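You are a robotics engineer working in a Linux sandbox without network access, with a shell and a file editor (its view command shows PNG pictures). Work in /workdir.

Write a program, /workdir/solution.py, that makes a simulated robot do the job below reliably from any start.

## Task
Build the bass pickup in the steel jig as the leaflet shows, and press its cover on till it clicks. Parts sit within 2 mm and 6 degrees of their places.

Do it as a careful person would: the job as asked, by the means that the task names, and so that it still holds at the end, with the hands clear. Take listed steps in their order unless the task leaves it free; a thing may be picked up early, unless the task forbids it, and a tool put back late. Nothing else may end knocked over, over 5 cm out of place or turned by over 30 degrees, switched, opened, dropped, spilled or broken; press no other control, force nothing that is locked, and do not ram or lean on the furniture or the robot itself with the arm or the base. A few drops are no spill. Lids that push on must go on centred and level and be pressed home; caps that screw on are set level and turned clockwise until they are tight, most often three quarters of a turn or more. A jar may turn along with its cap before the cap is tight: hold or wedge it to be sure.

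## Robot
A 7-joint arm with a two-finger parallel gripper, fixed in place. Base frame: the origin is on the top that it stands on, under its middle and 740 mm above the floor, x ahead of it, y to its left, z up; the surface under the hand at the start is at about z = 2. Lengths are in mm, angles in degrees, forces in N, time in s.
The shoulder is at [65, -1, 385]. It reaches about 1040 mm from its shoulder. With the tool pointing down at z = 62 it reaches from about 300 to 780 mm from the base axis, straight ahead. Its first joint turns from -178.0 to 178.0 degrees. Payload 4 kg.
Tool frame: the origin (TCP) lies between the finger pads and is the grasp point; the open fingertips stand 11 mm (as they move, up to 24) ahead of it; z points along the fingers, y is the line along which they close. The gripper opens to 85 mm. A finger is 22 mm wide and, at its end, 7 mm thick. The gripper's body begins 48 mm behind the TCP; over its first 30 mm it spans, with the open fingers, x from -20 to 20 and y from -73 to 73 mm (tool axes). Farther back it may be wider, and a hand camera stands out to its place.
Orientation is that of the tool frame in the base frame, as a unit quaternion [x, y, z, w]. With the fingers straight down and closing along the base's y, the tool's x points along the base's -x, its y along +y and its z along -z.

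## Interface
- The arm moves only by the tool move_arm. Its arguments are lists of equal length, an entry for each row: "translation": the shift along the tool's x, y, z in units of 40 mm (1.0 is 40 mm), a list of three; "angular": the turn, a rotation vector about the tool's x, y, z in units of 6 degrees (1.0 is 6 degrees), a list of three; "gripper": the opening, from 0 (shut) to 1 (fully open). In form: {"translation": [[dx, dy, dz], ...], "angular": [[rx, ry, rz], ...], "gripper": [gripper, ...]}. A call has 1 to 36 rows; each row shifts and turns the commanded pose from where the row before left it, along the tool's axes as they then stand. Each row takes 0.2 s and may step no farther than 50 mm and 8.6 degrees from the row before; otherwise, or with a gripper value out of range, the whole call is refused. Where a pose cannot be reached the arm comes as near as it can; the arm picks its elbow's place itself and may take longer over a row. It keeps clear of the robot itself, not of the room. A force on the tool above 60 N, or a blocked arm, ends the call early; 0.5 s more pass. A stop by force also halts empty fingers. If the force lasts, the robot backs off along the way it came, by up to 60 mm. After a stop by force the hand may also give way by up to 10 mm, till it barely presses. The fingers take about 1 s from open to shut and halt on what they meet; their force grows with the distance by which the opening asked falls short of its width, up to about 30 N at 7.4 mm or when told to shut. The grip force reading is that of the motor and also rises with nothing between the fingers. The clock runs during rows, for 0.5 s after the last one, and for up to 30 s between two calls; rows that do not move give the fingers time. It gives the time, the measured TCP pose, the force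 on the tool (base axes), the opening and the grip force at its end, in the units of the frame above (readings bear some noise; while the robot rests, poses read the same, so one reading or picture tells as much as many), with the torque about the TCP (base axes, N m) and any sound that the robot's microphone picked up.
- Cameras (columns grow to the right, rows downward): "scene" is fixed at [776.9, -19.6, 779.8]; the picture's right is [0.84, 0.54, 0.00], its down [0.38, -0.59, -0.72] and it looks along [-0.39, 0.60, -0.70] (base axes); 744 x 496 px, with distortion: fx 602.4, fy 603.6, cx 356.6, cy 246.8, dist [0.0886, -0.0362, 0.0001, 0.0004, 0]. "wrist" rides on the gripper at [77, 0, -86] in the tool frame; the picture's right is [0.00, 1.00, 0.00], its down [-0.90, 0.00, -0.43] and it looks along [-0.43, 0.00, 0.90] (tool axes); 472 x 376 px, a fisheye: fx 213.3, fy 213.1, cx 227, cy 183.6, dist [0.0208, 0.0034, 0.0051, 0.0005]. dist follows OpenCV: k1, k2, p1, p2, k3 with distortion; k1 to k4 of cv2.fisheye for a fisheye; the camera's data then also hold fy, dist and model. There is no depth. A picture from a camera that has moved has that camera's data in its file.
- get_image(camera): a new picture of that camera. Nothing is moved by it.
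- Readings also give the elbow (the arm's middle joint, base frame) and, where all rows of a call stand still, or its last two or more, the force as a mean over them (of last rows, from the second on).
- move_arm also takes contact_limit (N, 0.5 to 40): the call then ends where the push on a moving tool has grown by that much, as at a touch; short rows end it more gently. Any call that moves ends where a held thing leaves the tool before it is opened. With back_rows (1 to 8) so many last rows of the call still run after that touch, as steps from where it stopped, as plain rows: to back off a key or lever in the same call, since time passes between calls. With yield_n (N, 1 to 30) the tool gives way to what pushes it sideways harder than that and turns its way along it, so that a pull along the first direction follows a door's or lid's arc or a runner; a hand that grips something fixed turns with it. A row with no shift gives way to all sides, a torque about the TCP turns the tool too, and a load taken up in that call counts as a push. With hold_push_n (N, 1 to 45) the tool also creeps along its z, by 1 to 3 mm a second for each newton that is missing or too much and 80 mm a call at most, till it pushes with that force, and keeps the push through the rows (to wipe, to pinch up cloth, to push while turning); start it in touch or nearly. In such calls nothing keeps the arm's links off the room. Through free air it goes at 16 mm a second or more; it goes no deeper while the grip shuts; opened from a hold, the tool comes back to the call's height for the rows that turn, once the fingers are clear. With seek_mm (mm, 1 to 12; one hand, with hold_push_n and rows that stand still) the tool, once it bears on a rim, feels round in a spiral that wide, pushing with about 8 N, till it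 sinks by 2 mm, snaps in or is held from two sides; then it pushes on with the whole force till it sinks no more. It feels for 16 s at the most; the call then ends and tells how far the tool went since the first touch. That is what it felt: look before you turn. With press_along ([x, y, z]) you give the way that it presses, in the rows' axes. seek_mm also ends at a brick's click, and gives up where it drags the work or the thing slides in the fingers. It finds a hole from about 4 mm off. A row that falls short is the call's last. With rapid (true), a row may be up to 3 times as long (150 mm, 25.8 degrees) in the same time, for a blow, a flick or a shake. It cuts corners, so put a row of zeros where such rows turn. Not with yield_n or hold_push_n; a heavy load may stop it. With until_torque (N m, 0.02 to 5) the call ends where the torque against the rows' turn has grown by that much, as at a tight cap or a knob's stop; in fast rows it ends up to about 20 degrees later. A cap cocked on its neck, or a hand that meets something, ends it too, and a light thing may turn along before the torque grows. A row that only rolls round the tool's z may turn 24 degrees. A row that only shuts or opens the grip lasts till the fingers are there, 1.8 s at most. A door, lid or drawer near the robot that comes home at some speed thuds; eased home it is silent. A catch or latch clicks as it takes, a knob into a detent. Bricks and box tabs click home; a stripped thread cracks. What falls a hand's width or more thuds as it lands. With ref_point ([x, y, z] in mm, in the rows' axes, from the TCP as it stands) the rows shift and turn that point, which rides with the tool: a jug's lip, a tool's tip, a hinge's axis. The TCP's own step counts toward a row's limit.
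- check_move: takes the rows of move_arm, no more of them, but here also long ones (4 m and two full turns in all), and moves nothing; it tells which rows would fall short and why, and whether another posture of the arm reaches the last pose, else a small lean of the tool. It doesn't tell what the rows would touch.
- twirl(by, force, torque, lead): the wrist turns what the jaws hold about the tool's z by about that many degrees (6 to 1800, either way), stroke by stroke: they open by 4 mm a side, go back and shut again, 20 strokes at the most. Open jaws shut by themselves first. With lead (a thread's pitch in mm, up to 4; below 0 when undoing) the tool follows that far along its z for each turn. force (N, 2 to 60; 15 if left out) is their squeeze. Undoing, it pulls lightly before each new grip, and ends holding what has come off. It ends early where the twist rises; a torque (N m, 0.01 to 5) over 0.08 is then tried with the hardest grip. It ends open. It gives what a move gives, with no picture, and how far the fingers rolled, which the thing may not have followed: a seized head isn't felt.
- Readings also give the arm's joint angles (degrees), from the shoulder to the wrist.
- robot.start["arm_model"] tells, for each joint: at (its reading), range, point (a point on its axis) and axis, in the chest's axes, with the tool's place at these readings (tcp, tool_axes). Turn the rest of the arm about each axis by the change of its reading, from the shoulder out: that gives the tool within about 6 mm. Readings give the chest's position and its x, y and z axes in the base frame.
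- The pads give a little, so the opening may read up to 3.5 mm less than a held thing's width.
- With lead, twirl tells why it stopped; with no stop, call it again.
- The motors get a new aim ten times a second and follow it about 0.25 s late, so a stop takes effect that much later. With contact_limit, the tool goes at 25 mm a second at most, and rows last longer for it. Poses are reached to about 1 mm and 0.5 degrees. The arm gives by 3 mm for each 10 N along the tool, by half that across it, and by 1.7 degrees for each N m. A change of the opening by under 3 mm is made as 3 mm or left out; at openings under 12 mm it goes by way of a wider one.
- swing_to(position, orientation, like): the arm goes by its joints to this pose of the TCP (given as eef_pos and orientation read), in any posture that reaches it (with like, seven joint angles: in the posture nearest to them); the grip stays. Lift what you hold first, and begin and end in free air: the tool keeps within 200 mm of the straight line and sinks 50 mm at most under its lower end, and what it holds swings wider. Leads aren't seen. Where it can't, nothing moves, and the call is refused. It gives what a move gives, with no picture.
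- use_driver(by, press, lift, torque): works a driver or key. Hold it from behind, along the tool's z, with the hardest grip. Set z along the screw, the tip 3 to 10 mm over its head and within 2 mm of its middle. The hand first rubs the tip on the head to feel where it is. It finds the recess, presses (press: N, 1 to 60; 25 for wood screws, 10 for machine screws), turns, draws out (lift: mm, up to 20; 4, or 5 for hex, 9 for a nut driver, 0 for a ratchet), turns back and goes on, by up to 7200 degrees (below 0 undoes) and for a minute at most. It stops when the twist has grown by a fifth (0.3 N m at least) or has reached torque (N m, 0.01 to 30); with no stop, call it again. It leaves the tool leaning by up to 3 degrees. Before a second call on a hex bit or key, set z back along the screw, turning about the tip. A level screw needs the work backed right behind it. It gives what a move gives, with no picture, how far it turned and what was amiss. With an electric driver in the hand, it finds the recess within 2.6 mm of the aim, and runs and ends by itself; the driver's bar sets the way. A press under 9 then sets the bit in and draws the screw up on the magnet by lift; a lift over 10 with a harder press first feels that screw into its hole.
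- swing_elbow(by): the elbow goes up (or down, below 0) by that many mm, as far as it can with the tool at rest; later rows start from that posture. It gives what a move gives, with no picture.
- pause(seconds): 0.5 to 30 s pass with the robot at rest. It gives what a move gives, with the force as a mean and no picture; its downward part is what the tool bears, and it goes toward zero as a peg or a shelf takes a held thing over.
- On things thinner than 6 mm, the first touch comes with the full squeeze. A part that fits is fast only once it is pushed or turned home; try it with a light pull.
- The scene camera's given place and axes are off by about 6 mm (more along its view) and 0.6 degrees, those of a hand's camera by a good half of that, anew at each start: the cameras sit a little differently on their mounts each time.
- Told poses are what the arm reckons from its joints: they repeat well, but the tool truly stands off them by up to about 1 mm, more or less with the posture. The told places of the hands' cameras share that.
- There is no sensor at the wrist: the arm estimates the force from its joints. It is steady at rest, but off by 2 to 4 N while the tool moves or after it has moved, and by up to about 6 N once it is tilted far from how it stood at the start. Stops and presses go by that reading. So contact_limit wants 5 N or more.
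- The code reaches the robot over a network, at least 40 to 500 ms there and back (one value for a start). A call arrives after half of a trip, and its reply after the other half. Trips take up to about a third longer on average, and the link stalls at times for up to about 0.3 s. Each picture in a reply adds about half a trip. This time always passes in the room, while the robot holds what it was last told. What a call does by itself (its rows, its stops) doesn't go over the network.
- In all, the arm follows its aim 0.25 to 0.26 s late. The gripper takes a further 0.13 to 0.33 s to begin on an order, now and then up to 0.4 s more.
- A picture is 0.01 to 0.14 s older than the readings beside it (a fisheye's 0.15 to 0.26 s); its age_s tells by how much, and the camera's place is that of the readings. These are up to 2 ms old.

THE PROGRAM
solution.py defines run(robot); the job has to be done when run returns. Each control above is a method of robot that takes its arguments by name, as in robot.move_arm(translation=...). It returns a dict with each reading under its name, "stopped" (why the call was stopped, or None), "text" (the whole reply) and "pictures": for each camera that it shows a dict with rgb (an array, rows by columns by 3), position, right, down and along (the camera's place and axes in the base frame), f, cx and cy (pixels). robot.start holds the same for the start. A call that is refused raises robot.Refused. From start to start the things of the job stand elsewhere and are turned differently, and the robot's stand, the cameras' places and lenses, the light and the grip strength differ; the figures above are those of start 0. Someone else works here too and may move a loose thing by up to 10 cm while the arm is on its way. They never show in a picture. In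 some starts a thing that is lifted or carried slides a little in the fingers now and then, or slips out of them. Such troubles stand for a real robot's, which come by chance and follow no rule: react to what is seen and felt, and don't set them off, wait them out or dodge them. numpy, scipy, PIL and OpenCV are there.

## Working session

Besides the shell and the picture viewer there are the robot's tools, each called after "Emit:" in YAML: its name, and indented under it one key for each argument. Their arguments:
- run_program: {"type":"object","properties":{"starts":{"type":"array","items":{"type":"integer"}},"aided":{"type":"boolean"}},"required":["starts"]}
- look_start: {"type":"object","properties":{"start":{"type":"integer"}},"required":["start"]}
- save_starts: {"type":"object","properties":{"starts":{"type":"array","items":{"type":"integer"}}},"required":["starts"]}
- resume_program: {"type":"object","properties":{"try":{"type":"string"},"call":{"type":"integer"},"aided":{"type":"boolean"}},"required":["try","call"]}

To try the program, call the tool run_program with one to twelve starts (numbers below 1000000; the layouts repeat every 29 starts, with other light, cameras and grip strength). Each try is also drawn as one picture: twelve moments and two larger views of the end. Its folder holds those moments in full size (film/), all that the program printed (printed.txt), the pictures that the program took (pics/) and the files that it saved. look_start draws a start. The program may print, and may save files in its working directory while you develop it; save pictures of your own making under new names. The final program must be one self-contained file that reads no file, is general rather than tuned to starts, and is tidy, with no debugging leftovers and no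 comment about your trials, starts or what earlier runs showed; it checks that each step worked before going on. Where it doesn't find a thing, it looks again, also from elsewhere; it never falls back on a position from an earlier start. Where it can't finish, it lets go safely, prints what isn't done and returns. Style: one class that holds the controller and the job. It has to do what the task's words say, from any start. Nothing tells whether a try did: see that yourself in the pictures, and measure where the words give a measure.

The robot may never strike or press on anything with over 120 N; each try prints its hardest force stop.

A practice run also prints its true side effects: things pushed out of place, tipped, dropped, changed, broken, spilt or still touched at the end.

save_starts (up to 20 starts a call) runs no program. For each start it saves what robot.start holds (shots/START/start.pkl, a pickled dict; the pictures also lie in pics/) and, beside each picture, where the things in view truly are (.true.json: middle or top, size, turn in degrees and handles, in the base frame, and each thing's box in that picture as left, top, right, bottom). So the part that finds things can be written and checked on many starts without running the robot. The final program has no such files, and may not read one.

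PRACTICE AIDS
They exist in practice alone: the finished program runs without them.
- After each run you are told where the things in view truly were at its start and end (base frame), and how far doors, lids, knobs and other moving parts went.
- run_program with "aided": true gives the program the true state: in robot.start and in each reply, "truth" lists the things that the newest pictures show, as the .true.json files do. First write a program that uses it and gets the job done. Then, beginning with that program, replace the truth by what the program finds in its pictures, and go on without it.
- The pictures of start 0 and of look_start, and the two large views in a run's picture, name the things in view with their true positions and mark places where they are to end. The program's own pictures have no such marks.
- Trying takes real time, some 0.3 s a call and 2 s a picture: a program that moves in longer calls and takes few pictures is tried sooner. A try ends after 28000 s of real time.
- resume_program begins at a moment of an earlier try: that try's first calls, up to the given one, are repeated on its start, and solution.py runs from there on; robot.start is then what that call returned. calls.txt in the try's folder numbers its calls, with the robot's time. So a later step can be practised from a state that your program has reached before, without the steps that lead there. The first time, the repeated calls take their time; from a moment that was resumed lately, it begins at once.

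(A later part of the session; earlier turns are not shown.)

Emit:
run_program:
  starts: [34,36,45,47,50,56]
  aided: true

```text
start 34: the program ran to its end; ended at 744 s after 430 calls; force stops 0; side effects: none; picture: runs/031_start34/film.png
truly, at the start (base frame, mm): pickup jig middle [463.0, 473.0, 23.0], turned 127.0 degrees; bar magnet middle [295.0, 315.0, 21.0], turned 90.0 degrees; base plate middle [233.0, 485.0, 14.0], turned 176.0 degrees; wound coil middle [504.0, 654.0, 14.0], turned 143.0 degrees; wound coil middle [357.0, 669.0, 17.0], turned -32.0 degrees; pole piece middle [232.0, 265.0, 12.0], turned -153.0 degrees; pole piece middle [326.0, 530.0, 20.0], turned 106.0 degrees; pole piece middle [502.0, 337.0, 12.0], turned 90.0 degrees; pole piece middle [233.0, 340.0, 12.0], turned -3.0 degrees; pole piece middle [281.0, 402.0, 20.0], turned 21.0 degrees; pole piece middle [348.0, 567.0, 20.0], turned 64.0 degrees; pole piece middle [353.0, 421.0, 20.0], turned 175.0 degrees; pole piece middle [456.0, 602.0, 20.0], turned 115.0 degrees; bass pickup cover middle [246.0, 673.0, 18.0], turned 136.0 degrees; polish bottle middle [430.0, 180.0, 52.0], turned 90.0 degrees; wax jar middle [499.0, 105.0, 25.0], turned 90.0 degrees
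truly, at the end (base frame, mm): pickup jig middle [464.0, 473.0, 23.0], turned 127.0 degrees; base plate middle [463.0, 474.0, 34.0], turned -53.0 degrees; pole piece middle [489.0, 457.0, 38.0], turned -51.0 degrees; pole piece middle [449.0, 476.0, 38.0], turned 99.0 degrees; pole piece middle [478.0, 473.0, 38.0], turned 173.0 degrees; pole piece middle [472.0, 445.0, 38.0], turned -9.0 degrees; pole piece middle [438.0, 491.0, 38.0], turned 67.0 degrees; pole piece middle [455.0, 503.0, 38.0], turned -175.0 degrees; pole piece middle [460.0, 460.0, 38.0], turned -125.0 degrees; pole piece middle [467.0, 488.0, 38.0], turned -178.0 degrees; bass pickup cover middle [463.0, 474.0, 38.0], turned 127.0 degrees; blue job board middle [365.0, 480.0, 10.0], turned 90.0 degrees; polish bottle middle [430.0, 180.0, 52.0], turned 90.0 degrees; fret oil bottle middle [499.0, 180.0, 43.0], turned 90.0 degrees; pick tin middle [422.0, 105.0, 30.0], turned 90.0 degrees; wax jar middle [499.0, 105.0, 25.0], turned 90.0 degrees
Setback: injected drop.
A pole lies amiss and has to be taken up again.
Setback: injected drop.
A pole lies amiss and has to be taken up again.
Setback: the pole is not where it was.
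Setback: injected drop.
A pole lies amiss and has to be taken up again.
The pickup is built and its cover has clicked.

start 36: the program ran to its end; ended at 1332 s after 786 calls; force stops 0; side effects: bp pole on the floor; picture: runs/031_start36/film.png
truly, at the start (base frame, mm): pickup jig middle [435.0, 418.0, 23.0], turned 78.0 degrees; bar magnet middle [245.0, 265.0, 21.0], turned 90.0 degrees; base plate middle [209.0, 414.0, 21.0], turned -11.0 degrees; wound coil middle [446.0, 643.0, 12.0], turned 90.0 degrees; wound coil middle [188.0, 571.0, 14.0], turned 105.0 degrees; pole piece middle [427.0, 306.0, 20.0], turned -39.0 degrees; pole piece middle [231.0, 196.0, 20.0], turned -64.0 degrees; pole piece middle [390.0, 535.0, 20.0], turned 60.0 degrees; pole piece middle [369.0, 171.0, 12.0], turned 67.0 degrees; pole piece middle [302.0, 303.0, 20.0], turned 158.0 degrees; pole piece middle [209.0, 329.0, 20.0], turned -113.0 degrees; pole piece middle [177.0, 326.0, 12.0], turned -121.0 degrees; pole piece middle [177.0, 493.0, 12.0], turned 134.0 degrees; bass pickup cover middle [326.0, 611.0, 18.0], turned 86.0 degrees; blue job board middle [315.0, 430.0, 10.0], turned 90.0 degrees; fret oil bottle middle [449.0, 130.0, 43.0], turned 90.0 degrees
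truly, at the end (base frame, mm): pickup jig middle [437.0, 418.0, 23.0], turned 79.0 degrees; base plate middle [439.0, 418.0, 34.0], turned 79.0 degrees; wound coil middle [450.0, 416.0, 34.0], turned 79.0 degrees; wound coil middle [429.0, 421.0, 37.0], turned 79.0 degrees; pole piece middle [452.0, 426.0, 35.0], turned -179.0 degrees; pole piece middle [448.0, 407.0, 36.0], turned 8.0 degrees; pole piece middle [424.0, 393.0, 39.0], turned 166.0 degrees; pole piece middle [427.0, 411.0, 39.0], turned 151.0 degrees; pole piece middle [431.0, 430.0, 38.0], turned -101.0 degrees; pole piece middle [435.0, 448.0, 38.0], turned -144.0 degrees; pole piece middle [456.0, 444.0, 35.0], turned 64.0 degrees; bass pickup cover middle [326.0, 611.0, 18.0], turned 86.0 degrees; blue job board middle [315.0, 430.0, 10.0], turned 90.0 degrees; fret oil bottle middle [449.0, 130.0, 43.0], turned 90.0 degrees; polish bottle middle [380.0, 130.0, 52.0], turned 90.0 degrees; wax jar middle [449.0, 55.0, 25.0], turned 90.0 degrees
Setback: injected drop.
A pole lies amiss and has to be taken up again.
Setback: injected drop.
Setback: injected drop.
A pole lies amiss and has to be taken up again.
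Setback: no pole was found.
Setback: no pole was found.
Setback: no pole was found.
Setback: no pole was found.
Setback: no pole was found.
Setback: no pole was found.
Setback: no pole was found.
Setback: no pole was found.
Setback: no pole was found.
Setback: no pole was found.
Setback: no pole was found.
Setback: no pole was found.
Setback: no pole was found.
Setback: no pole was found.
Setback: no pole was found.
Setback: no pole was found.
Not fitted: 1 x pole, 1 x cover.

start 45: the program ran to its end; ended at 775 s after 453 calls; force stops 0; side effects: none; picture: runs/031_start45/film.png
truly, at the start (base frame, mm): pickup jig middle [412.0, 559.0, 23.0], turned -52.0 degrees; bar magnet middle [245.0, 415.0, 21.0], turned 90.0 degrees; base plate middle [288.0, 543.0, 16.0], turned -89.0 degrees; wound coil middle [376.0, 681.0, 17.0], turned 20.0 degrees; wound coil middle [194.0, 575.0, 16.0], turned 50.0 degrees; pole piece middle [227.0, 329.0, 12.0], turned 138.0 degrees; pole piece middle [179.0, 479.0, 12.0], turned -100.0 degrees; pole piece middle [431.0, 747.0, 20.0], turned 73.0 degrees; pole piece middle [177.0, 393.0, 12.0], turned -45.0 degrees; pole piece middle [176.0, 664.0, 12.0], turned -93.0 degrees; pole piece middle [389.0, 321.0, 12.0], turned 3.0 degrees; pole piece middle [325.0, 449.0, 20.0], turned -86.0 degrees; pole piece middle [449.0, 421.0, 12.0], turned -136.0 degrees; bass pickup cover middle [290.0, 760.0, 18.0], turned -159.0 degrees; leaflet middle [-88.0, 654.0, 133.0], turned 89.0 degrees
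truly, at the end (base frame, mm): pickup jig middle [413.0, 560.0, 23.0], turned -52.0 degrees; base plate middle [413.0, 560.0, 34.0], turned -52.0 degrees; pole piece middle [410.0, 546.0, 38.0], turned -129.0 degrees; pole piece middle [404.0, 589.0, 38.0], turned -109.0 degrees; pole piece middle [422.0, 531.0, 38.0], turned 114.0 degrees; pole piece middle [387.0, 576.0, 38.0], turned -26.0 degrees; pole piece middle [399.0, 561.0, 38.0], turned -35.0 degrees; pole piece middle [439.0, 544.0, 38.0], turned 78.0 degrees; pole piece middle [428.0, 560.0, 38.0], turned -85.0 degrees; pole piece middle [416.0, 575.0, 38.0], turned -79.0 degrees; bass pickup cover middle [413.0, 560.0, 38.0], turned -53.0 degrees; blue job board middle [315.0, 580.0, 10.0], turned 90.0 degrees; polish bottle middle [380.0, 280.0, 52.0], turned 90.0 degrees; fret oil bottle middle [449.0, 280.0, 43.0], turned 90.0 degrees; pick tin middle [372.0, 205.0, 30.0], turned 90.0 degrees; wax jar middle [449.0, 205.0, 25.0], turned 90.0 degrees
Setback: injected drop.
A pole lies amiss and has to be taken up again.
Setback: injected drop.
A pole lies amiss and has to be taken up again.
Setback: stopped in row 8: the held thing left the tool; the commanded pose is now the measured one.
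A pole lies amiss and has to be taken up again.
Setback: the pole is not where it was.
Setback: injected drop.
The pickup is built and its cover has clicked.

start 47: the program ran to its end; ended at 719 s after 407 calls; force stops 0; side effects: none; picture: runs/031_start47/film.png
truly, at the start (base frame, mm): pickup jig middle [395.0, 530.0, 23.0], turned 90.0 degrees; bar magnet middle [295.0, 365.0, 21.0], turned 90.0 degrees; base plate middle [260.0, 486.0, 22.0], turned -88.0 degrees; wound coil middle [504.0, 728.0, 14.0], turned -151.0 degrees; wound coil middle [395.0, 695.0, 17.0], turned 90.0 degrees; pole piece middle [495.0, 321.0, 7.0], turned 90.0 degrees; pole piece middle [328.0, 272.0, 12.0], turned 10.0 degrees; pole piece middle [299.0, 631.0, 20.0], turned -147.0 degrees; pole piece middle [466.0, 550.0, 20.0], turned 55.0 degrees; pole piece middle [333.0, 600.0, 20.0], turned -17.0 degrees; pole piece middle [329.0, 346.0, 20.0], turned -174.0 degrees; pole piece middle [371.0, 403.0, 20.0], turned 89.0 degrees; pole piece middle [504.0, 525.0, 12.0], turned 3.0 degrees; bass pickup cover middle [315.0, 695.0, 18.0], turned 90.0 degrees; blue job board middle [365.0, 530.0, 10.0], turned 90.0 degrees; orange duster middle [280.0, 168.0, 22.0], its own corners [[231.0, 136.0, 1.0], [205.0, 208.0, 3.0], [325.0, 138.0, 31.0], [345.0, 95.0, 1.0]], 20% lying open
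truly, at the end (base frame, mm): pickup jig middle [395.0, 530.0, 23.0], turned 90.0 degrees; base plate middle [396.0, 531.0, 34.0], turned 90.0 degrees; pole piece middle [406.0, 560.0, 38.0], turned 107.0 degrees; pole piece middle [385.0, 540.0, 38.0], turned -12.0 degrees; pole piece middle [385.0, 559.0, 38.0], turned -165.0 degrees; pole piece middle [385.0, 502.0, 38.0], turned 114.0 degrees; pole piece middle [385.0, 521.0, 38.0], turned -13.0 degrees; pole piece middle [406.0, 521.0, 38.0], turned -134.0 degrees; pole piece middle [406.0, 541.0, 38.0], turned 129.0 degrees; pole piece middle [406.0, 502.0, 38.0], turned -10.0 degrees; bass pickup cover middle [396.0, 531.0, 38.0], turned 90.0 degrees; blue job board middle [365.0, 530.0, 10.0], turned 90.0 degrees; polish bottle middle [430.0, 230.0, 52.0], turned 90.0 degrees; fret oil bottle middle [499.0, 230.0, 43.0], turned 90.0 degrees; pick tin middle [422.0, 155.0, 30.0], turned 90.0 degrees; maple caddy middle [365.0, 908.0, 13.0], turned 90.0 degrees
Setback: injected drop.
A pole lies amiss and has to be taken up again.
A pole lies amiss and has to be taken up again.
A pole lies amiss and has to be taken up again.
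Setback: injected drop.
Setback: stopped in row 4: the held thing left the tool; the commanded pose is now the measured one.
Setback: injected drop.
A pole lies amiss and has to be taken up again.
A pole lies amiss and has to be taken up again.
The pickup is built and its cover has clicked.

start 50: the program ran to its end; ended at 804 s after 439 calls; force stops 0; side effects: none; picture: runs/031_start50/film.png
truly, at the start (base frame, mm): pickup jig middle [345.0, 580.0, 23.0], turned 90.0 degrees; bar magnet middle [245.0, 415.0, 21.0], turned 90.0 degrees; base plate middle [233.0, 580.0, 24.0], turned 90.0 degrees; wound coil middle [442.0, 667.0, 15.0], turned 175.0 degrees; wound coil middle [375.0, 805.0, 17.0], turned 178.0 degrees; pole piece middle [248.0, 349.0, 20.0], turned 179.0 degrees; pole piece middle [295.0, 427.0, 20.0], turned -120.0 degrees; pole piece middle [180.0, 556.0, 12.0], turned 53.0 degrees; pole piece middle [354.0, 473.0, 20.0], turned -112.0 degrees; pole piece middle [420.0, 607.0, 20.0], turned 106.0 degrees; pole piece middle [443.0, 366.0, 12.0], turned -51.0 degrees; pole piece middle [320.0, 461.0, 20.0], turned 38.0 degrees; pole piece middle [269.0, 674.0, 20.0], turned 115.0 degrees; bass pickup cover middle [254.0, 785.0, 18.0], turned 76.0 degrees; leaflet middle [-103.0, 571.0, 133.0], turned 92.0 degrees
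truly, at the end (base frame, mm): pickup jig middle [345.0, 580.0, 23.0], turned 90.0 degrees; base plate middle [345.0, 581.0, 34.0], turned 90.0 degrees; pole piece middle [334.0, 590.0, 38.0], turned 48.0 degrees; pole piece middle [356.0, 553.0, 38.0], turned 139.0 degrees; pole piece middle [335.0, 571.0, 38.0], turned 78.0 degrees; pole piece middle [356.0, 610.0, 38.0], turned -145.0 degrees; pole piece middle [356.0, 572.0, 38.0], turned 136.0 degrees; pole piece middle [334.0, 553.0, 38.0], turned -164.0 degrees; pole piece middle [334.0, 609.0, 38.0], turned 42.0 degrees; pole piece middle [356.0, 591.0, 38.0], turned 153.0 degrees; bass pickup cover middle [345.0, 581.0, 38.0], turned 90.0 degrees; blue job board middle [315.0, 580.0, 10.0], turned 90.0 degrees; polish bottle middle [380.0, 280.0, 52.0], turned 90.0 degrees; fret oil bottle middle [449.0, 280.0, 43.0], turned 90.0 degrees; pick tin middle [372.0, 205.0, 30.0], turned 90.0 degrees; maple caddy middle [315.0, 958.0, 13.0], turned 90.0 degrees
Setback: injected drop.
A pole lies amiss and has to be taken up again.
A pole lies amiss and has to be taken up again.
A pole lies amiss and has to be taken up again.
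Setback: injected drop.
A pole lies amiss and has to be taken up again.
Setback: injected drop.
Setback: there was no room to grasp the pole.
The pickup is built and its cover has clicked.

start 56: the program ran to its end; ended at 850 s after 433 calls; force stops 0; side effects: none; picture: runs/031_start56/film.png
truly, at the start (base frame, mm): pickup jig middle [429.0, 405.0, 23.0], turned 115.0 degrees; bar magnet middle [345.0, 265.0, 21.0], turned 90.0 degrees; base plate middle [294.0, 398.0, 18.0], turned -120.0 degrees; wound coil middle [527.0, 572.0, 17.0], turned 110.0 degrees; wound coil middle [448.0, 633.0, 17.0], turned -101.0 degrees; pole piece middle [276.0, 312.0, 12.0], turned 137.0 degrees; pole piece middle [513.0, 173.0, 12.0], turned -146.0 degrees; pole piece middle [551.0, 303.0, 12.0], turned -16.0 degrees; pole piece middle [471.0, 520.0, 20.0], turned -69.0 degrees; pole piece middle [432.0, 217.0, 20.0], turned -77.0 degrees; pole piece middle [426.0, 567.0, 20.0], turned -154.0 degrees; pole piece middle [387.0, 236.0, 20.0], turned -9.0 degrees; pole piece middle [548.0, 385.0, 12.0], turned -168.0 degrees; bass pickup cover middle [323.0, 546.0, 18.0], turned -149.0 degrees; leaflet middle [-48.0, 527.0, 133.0], turned 87.0 degrees
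truly, at the end (base frame, mm): pickup jig middle [430.0, 405.0, 23.0], turned 115.0 degrees; base plate middle [429.0, 405.0, 34.0], turned -65.0 degrees; pole piece middle [451.0, 383.0, 38.0], turned -100.0 degrees; pole piece middle [436.0, 418.0, 38.0], turned -50.0 degrees; pole piece middle [443.0, 401.0, 38.0], turned 70.0 degrees; pole piece middle [424.0, 392.0, 38.0], turned -91.0 degrees; pole piece middle [408.0, 426.0, 38.0], turned 102.0 degrees; pole piece middle [416.0, 409.0, 38.0], turned 174.0 degrees; pole piece middle [432.0, 374.0, 38.0], turned -3.0 degrees; pole piece middle [428.0, 435.0, 38.0], turned -113.0 degrees; bass pickup cover middle [429.0, 405.0, 38.0], turned -64.0 degrees; blue job board middle [415.0, 430.0, 10.0], turned 90.0 degrees; polish bottle middle [480.0, 130.0, 52.0], turned 90.0 degrees; fret oil bottle middle [549.0, 130.0, 43.0], turned 90.0 degrees; pick tin middle [472.0, 55.0, 30.0], turned 90.0 degrees; orange duster middle [330.0, 68.0, 22.0], its own corners [[281.0, 36.0, 1.0], [255.0, 108.0, 3.0], [375.0, 38.0, 31.0], [395.0, -5.0, 1.0]], 20% lying open
Setback: stopped in row 5: the held thing left the tool; the commanded pose is now the measured one.
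Setback: injected drop.
A pole lies amiss and has to be taken up again.
Setback: injected drop.
A pole lies amiss and has to be taken up again.
Setback: injected drop.
A pole lies amiss and has to be taken up again.
Setback: there was no room to grasp the pole.
The pickup is built and its cover has clicked.
```

```bash
cd /workdir; ls; wc -l src/*.py; cp -r src tmp/src_v6; cat build.py; ls runs | tail -20
```

```text
build.py
dev
pics
runs
shots
solution.py
src
start0
tmp
   89 src/a_head.py
  136 src/b_shapes.py
   87 src/c_vision.py
   93 src/d_fit.py
  266 src/e_find.py
  170 src/f_plan.py
  441 src/j_job.py
  255 src/k_job.py
 1537 total
import glob,sys,re
mode=sys.argv[1] if len(sys.argv)>1 else 'dev'
src=''.join(('\n' if open(f).read().startswith(' ') else '\n\n')+open(f).read() for f in sorted(glob.glob('/workdir/src/*.py'))).lstrip()
if mode=='final':
    src=''.join(l for l in src.splitlines(True) if not re.match(r'\s*dbg\(',l))
else:
    for extra in sys.argv[2:]: src+='\n\n'+open(extra).read()
    src+='\n\n'+open('/workdir/dev/hook.py').read()
compile(src,'solution.py','exec')
open('/workdir/solution.py','w').write(src); print(mode,len(src.splitlines()),'lines')
026_start137
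026_start142
026_start143
027_start133
028_start33
028_start35
028_start38
028_start41
028_start45
028_start48
028_start51
028_start54
029_start45
030_start45
031_start34
031_start36
031_start45
031_start47
031_start50
031_start56
```

```bash
cd /workdir; cat src/a_head.py src/b_shapes.py src/c_vision.py
```

```text
"""Builds the bass pickup in its jig: magnet, base plate, two coils, eight pole pieces, cover.

Lengths are in mm and angles in degrees. Poses are 4x4 matrices. A part's frame lies in the middle
of its body, x along its length and z through its faces (along the axis of a pole piece).
"""
import contextlib
import itertools
from types import SimpleNamespace

import cv2
import numpy as np
from scipy.spatial.transform import Rotation

UP = np.array([0.0, 0.0, 1.0])
BOARD_MIDDLE_Z = 6.0


# ---------------------------------------------------------------- poses

def frame(axes=np.eye(3), place=(0, 0, 0)):
    """A pose, or a stack of poses, from its axes and its place."""
    pose = np.tile(np.eye(4), (*np.broadcast_shapes(np.shape(axes)[:-2], np.shape(place)[:-1]), 1, 1))
    pose[..., :3, :3], pose[..., :3, 3] = axes, place
    return pose


def shift(x=0.0, y=0.0, z=0.0):
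    return frame(place=(x, y, z))


def turn(axis, degrees):
    return frame(Rotation.from_rotvec(np.multiply.outer(degrees, np.eye(3)["xyz".index(axis)]), degrees=True).as_matrix())


def twist(step):
    """The pose of a small step: three shifts, then a rotation vector in degrees."""
    return frame(Rotation.from_rotvec(step[3:], degrees=True).as_matrix(), step[:3])


def untwist(pose):
    return np.r_[pose[:3, 3], Rotation.from_matrix(pose[:3, :3]).as_rotvec(degrees=True)]


def inverse(pose):
    return np.linalg.inv(pose)


def carry(pose, points):
    """Points taken through a pose, or through each of a stack of poses."""
    return np.asarray(points, float) @ np.swapaxes(pose[..., :3, :3], -1, -2) + (
        pose[..., None, :3, 3] if pose.ndim > 2 else pose[:3, 3])


def moved(pose, offset):
    return frame(place=offset) @ pose


def unit(vectors):
    return vectors / np.maximum(np.linalg.norm(vectors, axis=-1, keepdims=True), 1e-9)


def tilt(pose):
    """The angle between a pose's z and the vertical, whichever way up it is."""
    return np.degrees(np.arccos(min(abs(pose[2, 2]), 1.0)))


def apart(poses, other):
    """How far poses are from another one, with a degree of turn counting like a millimetre."""
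    cosine = (np.sum(poses[..., :3, :3] * other[:3, :3], axis=(-1, -2)) - 1) / 2
    return np.hypot(np.linalg.norm((poses - other)[..., :3, 3], axis=-1), np.degrees(np.arccos(np.clip(cosine, -1, 1))))


def heading(vector):
    return np.degrees(np.arctan2(vector[..., 1], vector[..., 0]))


def wrap(angle):
    return (angle + 180) % 360 - 180


def hand_down(bearing):
    """The tool pointing down, with its camera on the side of that bearing."""
    return turn("z", bearing) @ turn("x", 180)


def grid(*axes):
    return np.stack(np.meshgrid(*axes, indexing="ij"), axis=-1).reshape(-1, len(axes)).astype(float)


# ---------------------------------------------------------------- the parts and the hand

def polygon(corners, spacing=2.0):
    """Points with their outward normals along a counter-clockwise polygon."""
    corners, rows = np.array(corners, float), []
    for a, b in zip(corners, np.roll(corners, -1, axis=0)):
        length, way = np.linalg.norm(b - a), unit(b - a)
        rows += [[*(a + s * way), way[1], -way[0]]
                 for s in np.linspace(1.2, length - 1.2, max(2, int(length / spacing)))]
    return np.array(rows)


def rectangle(x0, x1, half_y, spacing=2.0):
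    return polygon([(x1, -half_y), (x1, half_y), (x0, half_y), (x0, -half_y)], spacing)


def rounded(half_x, half_y, radius):
    rows = []
    for angle in np.radians(np.arange(7.5, 360, 15)):
        normal = np.array([np.cos(angle), np.sin(angle)])
        rows.append([*(np.sign(normal) * [half_x - radius, half_y - radius] + radius * normal), *normal])
    for side in (1, -1):
        rows += [[x, side * half_y, 0, side] for x in np.arange(1 - half_x + radius, half_x - radius, 2.0)]
        rows += [[side * half_x, y, side, 0] for y in np.arange(1 - half_y + radius, half_y - radius, 2.0)]
    return np.array(rows)


def bore(x, y, radius):
    rows = rounded(radius, radius, radius)[::1 if radius > 4 else 2]
    return rows * [1, 1, -1, -1] + [x, y, 0, 0]


def wall(outline, top, bottom, bevel=0.0, hole=False, weight=1.0):
    """Rows of x, y, normal x, normal y, top, bottom, mirroring bevel, whether it is a hole, weight."""
    return np.c_[outline, np.tile([top, bottom, bevel, hole, weight], (len(outline), 1))]


def shape(size, walls, blocks=(), **facts):
    """A kind of part: its body's size, its edges, and the boxes (low corner, high corner) that fill it."""
    half = np.array(size) / 2
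    return SimpleNamespace(half=half, walls=np.vstack(walls), blocks=np.array(blocks or [(-half, half)], float), **facts)


BORE_X, ROW_Y, PEG_X, PIN_X = (-28.5, -9.5, 9.5, 28.5), 10.8, 19.0, 54.0
BORES = list(itertools.product(BORE_X, (-ROW_Y, ROW_Y)))
PLATE_CORNER = [(61, 7), (50, 11), (47, 23), (44, 26)]
PLATE_SIDE = PLATE_CORNER + [(-x, y) for x, y in PLATE_CORNER[::-1]]

SHAPES = {
    "board": shape((470, 235, 8), [wall(rectangle(-234.6, 234.6, 117.1, 6), 4, -4)]),
    "jig": shape(
        (150, 80, 12),
        [wall(rectangle(-75, 75, 40), 6, -6, bevel=1.3)]
        + [wall(rectangle(*xs, 15), 12, 6, bevel=1.0, weight=0.5) for xs in ((38.6, 63.4), (-63.4, -38.6))],
        [((-75, -40, -6), (75, 40, 6)), ((38.6, -15, 6), (63.4, 15, 12)), ((-63.4, -15, 6), (-38.6, 15, 12))]
        + [((x - 2, -2, 12), (x + 2, 2, 20)) for x in (-PIN_X, PIN_X)]
        + [((x - 2, y - 2, 6), (x + 2, y + 2, 12)) for x in (-30, 30) for y in (-18.6, 18.6)]),
    "magnet": shape((76, 32, 6), [wall(rectangle(-38, 38, 16), 3, -3)]),
    "plate": shape(
        (122, 52, 2.5),
        [wall(polygon(PLATE_SIDE + [(-x, -y) for x, y in PLATE_SIDE]), 1.25, -1.25)]
        + [wall(bore(x, y, 5.5), 1.25, -1.25, hole=True) for x, y in BORES]
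        + [wall(bore(x, 0, 2.6), 1.25, -1.25, hole=True) for x in (-PIN_X, PIN_X)],
        [((-49, -26, -1.25), (49, 26, 1.25)), ((-61, -10, -1.25), (61, 10, 1.25))]
        + [((x - 1.5, y - 1.5, 1.25), (x + 1.5, y + 1.5, 10.5)) for x in (-PEG_X, PEG_X) for y in (-ROW_Y, ROW_Y)]),
    "coil": shape(
        (82.8, 20.8, 13),
        [wall(rounded(41.4, 10.4, 10.4), 6.5, -6.5)]
        + [wall(bore(x, 0, 5.5), 6.5, -6.5, hole=True) for x in BORE_X]
        + [wall(bore(x, 0, 2.2), 6.5, -6.5, hole=True) for x in (-PEG_X, PEG_X)]),
    "lying coil": shape((82.8, 20.8, 13), [wall(rounded(41.2, 10.2, 10.2), 5.3, -5.3)]),
    "pole": shape((9.5, 9.5, 20), [wall(rounded(4.75, 4.75, 4.75), 10, -10, bevel=0.6)]),
    "lying pole": shape((20, 9.5, 9.5), [wall(rectangle(-9.6, 9.6, 3.4, 1.0), 1.7, 1.7)]),
    "cover": shape(
        (89.8, 48.6, 16),
        [wall(rounded(44.9, 24.4, 6.6), 8, -8)] + [wall(bore(x, y, 5.0), 8, 6.5, hole=True) for x, y in BORES]),
}


def contour(kind, eye, focal):
    """The edges of a part that face an eye (in the part's frame): points, tangents and weights."""
    x, y, nx, ny, top, bottom, bevel, hole, weight = SHAPES[kind].walls.T
    side = 1.0 if eye[2] >= 0 else -1.0
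    if side < 0:
        top, bottom = bottom, top
    out, over = (eye[0] - x) * nx + (eye[1] - y) * ny, (eye[2] - top) * side
    distance = np.sqrt((eye[0] - x) ** 2 + (eye[1] - y) ** 2 + over ** 2)
    facing = out / np.maximum(np.hypot(out, over), 1e-6)
    span = focal * np.abs(top - bottom) * facing / distance
    clear = weight * np.where((bevel > 0) & (np.abs(facing) < 0.12), 0.25, 1.0)
    layers = [(bevel, top, clear * ((span <= 0) & (over > 0))),
              (0, (top + bottom) / 2, 0.5 * clear * ((span > 0) & (span < 1.5) & ((over > 0) | (hole == 0)))),
              (0, top - side * bevel, np.where(span < 3, 0.2, 0.5) * clear * ((span >= 1.5) & ((over > 0) | (hole == 0)))),
              (0, bottom, 0.3 * weight * ((span >= 3) & (hole == 0)))]
    points = np.vstack([np.c_[x - inset * nx, y - inset * ny, z] for inset, z, _ in layers])
    tangents = np.tile(np.c_[-ny, nx, 0 * nx], (len(layers), 1))
    weights = np.concatenate([w for _, _, w in layers])
    if kind == "pole" and np.hypot(*eye[:2]) > 15:
        radius = SHAPES[kind].half[0]
        angles = np.arctan2(eye[1], eye[0]) + np.array([1, -1]) * np.arccos(radius / np.hypot(*eye[:2]))
        flanks = np.array([[radius * np.cos(a), radius * np.sin(a), z] for a in angles for z in range(-8, 9, 2)])
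        points, tangents = np.vstack([points, flanks]), np.vstack([tangents, np.tile(UP, (len(flanks), 1))])
        weights = np.r_[weights, np.full(len(flanks), 0.6)]
    return points[weights > 0], tangents[weights > 0], weights[weights > 0]


FULL_OPENING = 85.0
MOUNT = shift(77, 0, -86) @ turn("y", -25.5) @ turn("z", 90)


def fingertip(opening):
    """How far the fingertips stand ahead of the TCP; they swing forward as they close."""
    return 24.1 - 58.5 * (1 - np.sqrt(1 - ((opening / 2 - 5.5) / 58.5) ** 2))


def finger_blocks(opening):
    tip, gap = fingertip(opening), opening / 2
    right = np.array([((-11, gap, tip - 38), (11, gap + 7.5, tip)), ((-8, gap + 2, tip - 45), (8, gap + 14, tip - 5)),
                      ((-20, gap + 1, -100), (20, 75, tip - 33))])
    left = np.sort(right * [1, -1, 1], axis=1)
    return np.vstack([right, left, [((-20, -75, -100), (20, 75, -38))]])


def finger_contour(opening):
    """The edges of the finger pads that the wrist camera sees, in the tool's frame."""
    tip, gap = fingertip(opening), opening / 2
    rows = [[10, gap + y, tip - 1.8, 0, 1, 0] for y in np.arange(2, 6, 0.5)]
    rows += [[7.5, gap + y, tip - 7.0, 0, 1, 0] for y in np.arange(8.5, 11, 0.5)]
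    if opening > 15:
        rows += [[11, gap + 6.6, tip - z, 0, 0, 1] for z in range(5, 34, 2)]
        rows += [[11, gap + 1.4, tip - z, 0, 0, 1] for z in range(8, 34, 3)]
        rows += [[-11, gap + 0.1, tip - z, 0, 0, 1] for z in range(7, 30, 2)]
        rows += [[x, gap + 0.1, tip + 0.4, 1, 0, 0] for x in range(-5, 7, 1)]
    rows = np.array(rows, float)
    rows = np.vstack([rows, rows * [1, -1, 1, 1, 1, 1]])
    return rows[:, :3], rows[:, 3:], np.ones(len(rows))
# ---------------------------------------------------------------- pictures

def project(lens, points):
    """Pixels of points that are given in a camera's frame."""
    x, y, z = np.moveaxis(points, -1, 0)
    k = lens["dist"]
    if lens["model"] == "fisheye":
        radius = np.hypot(x, y) + 1e-9
        angle = np.arctan2(radius, z)
        square = angle * angle
        scale = angle * (1 + square * (k[0] + square * (k[1] + square * (k[2] + square * k[3])))) / radius
    else:
        depth = np.maximum(z, 1e-3)
        square = np.minimum((x * x + y * y) / depth ** 2, 1.5)
        scale = (1 + square * (k[0] + square * (k[1] + square * k[4]))) / depth
    return np.stack([lens["cx"] + lens["f"] * scale * x, lens["cy"] + lens["fy"] * scale * y], axis=-1)


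def in_picture(lens, pixels, border=5):
    height, width = lens["rgb"].shape[:2]
    inside = np.all((pixels > border) & (pixels < np.array([width, height]) - 1 - border), axis=-1)
    if lens["model"] == "fisheye":
        inside &= np.hypot(pixels[..., 0] - lens["cx"], pixels[..., 1] - lens["cy"]) < 1.1 * lens["f"]
    return inside


def sample(image, pixels, method=cv2.INTER_LINEAR):
    """The image's values at a two-dimensional array of pixels."""
    return np.concatenate([cv2.remap(image, rows, None, method, borderMode=cv2.BORDER_REPLICATE)
                           for rows in np.split(pixels.astype(np.float32), range(30000, len(pixels), 30000))])


def hidden(points, eye, pose, blocks, margin):
    """Which points have one of a body's boxes, grown by the margin, between them and the eye."""
    back = inverse(pose)
    start = carry(back, eye)
    ray = carry(back, points) - start
    ray = np.where(np.abs(ray) < 1e-9, 1e-9, ray)
    covered = np.zeros(ray.shape[:-1], bool)
    for low, high in blocks:
        a, b = (low - margin - start) / ray, (high + margin - start) / ray
        enter, leave = np.minimum(a, b).max(axis=-1), np.maximum(a, b).min(axis=-1)
        covered |= (enter < leave) & (enter < 1) & (leave > 0)
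    return covered


def edge_offsets(view, points, tangents, reach):
    """Seeks an edge across each point (camera frame) of a contour, up to `reach` pixels away.

    Gives the offsets in pixels, how a shift of each point changes its offset, and the edges' strength (0 to 1).
    """
    pixels = project(view.lens, points)
    along = unit(project(view.lens, points + 0.1 * tangents) - pixels)
    across = along[:, ::-1] * [1, -1]
    normals = unit(np.cross(points, tangents))
    slope = normals * np.sum((project(view.lens, points + 0.1 * normals) - pixels) * across, axis=1)[:, None] / 0.1
    steps = np.arange(-np.ceil(reach) - 1.5, np.ceil(reach) + 1.6, 0.5)
    line = pixels[:, None] + steps[None, :, None] * across[:, None]
    profile = sum(sample(view.image, line + k * along[:, None], cv2.INTER_CUBIC) for k in (-0.8, 0, 0.8)) / 3
    change = np.linalg.norm(profile[:, 3:] - profile[:, :-3], axis=2)
    places = steps[3:] - 0.75
    peaks = (change[:, 1:-1] >= change[:, 2:]) & (change[:, 1:-1] > change[:, :-2])
    merit = peaks * change[:, 1:-1] * np.exp(-(places[1:-1] / reach) ** 2)
    rows, best = np.arange(len(points)), merit.argmax(axis=1) + 1
    before, peak, after = (change[rows, best + k] for k in (-1, 0, 1))
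    offsets = places[best] + np.clip(0.25 * (before - after) / np.minimum(before - 2 * peak + after, -1e-6), -0.5, 0.5)
    brightness = profile[rows, best + 1].mean(axis=1)
    strength = np.clip((peak - 1.5 - 0.025 * brightness) / (2 + 0.18 * brightness), 0, 1) * peaks[rows, best - 1]
    return offsets, slope, strength


def robust_step(rows, offsets, weights, scale, stiffness, drift):
    """The step that best explains the offsets, with outliers faded out and a spring against the drift so far."""
    step = np.zeros(rows.shape[1])
    for width in (3 * scale, 1.5 * scale, scale, scale):
        trust = weights / (1 + ((offsets - rows @ step) / width) ** 2) ** 1.5
        normal = rows.T @ (rows * trust[:, None]) + np.diag(stiffness)
        step = np.linalg.solve(normal, rows.T @ (trust * offsets) - stiffness * drift)
    return step


def chroma(rgb):
    """Blue against red, and green against both, as logarithms: they hardly change with shade."""
    red, green, blue = np.moveaxis(np.log(rgb + 6.0), -1, 0)
    return np.stack([blue - red, green - (red + blue) / 2], axis=-1)
```

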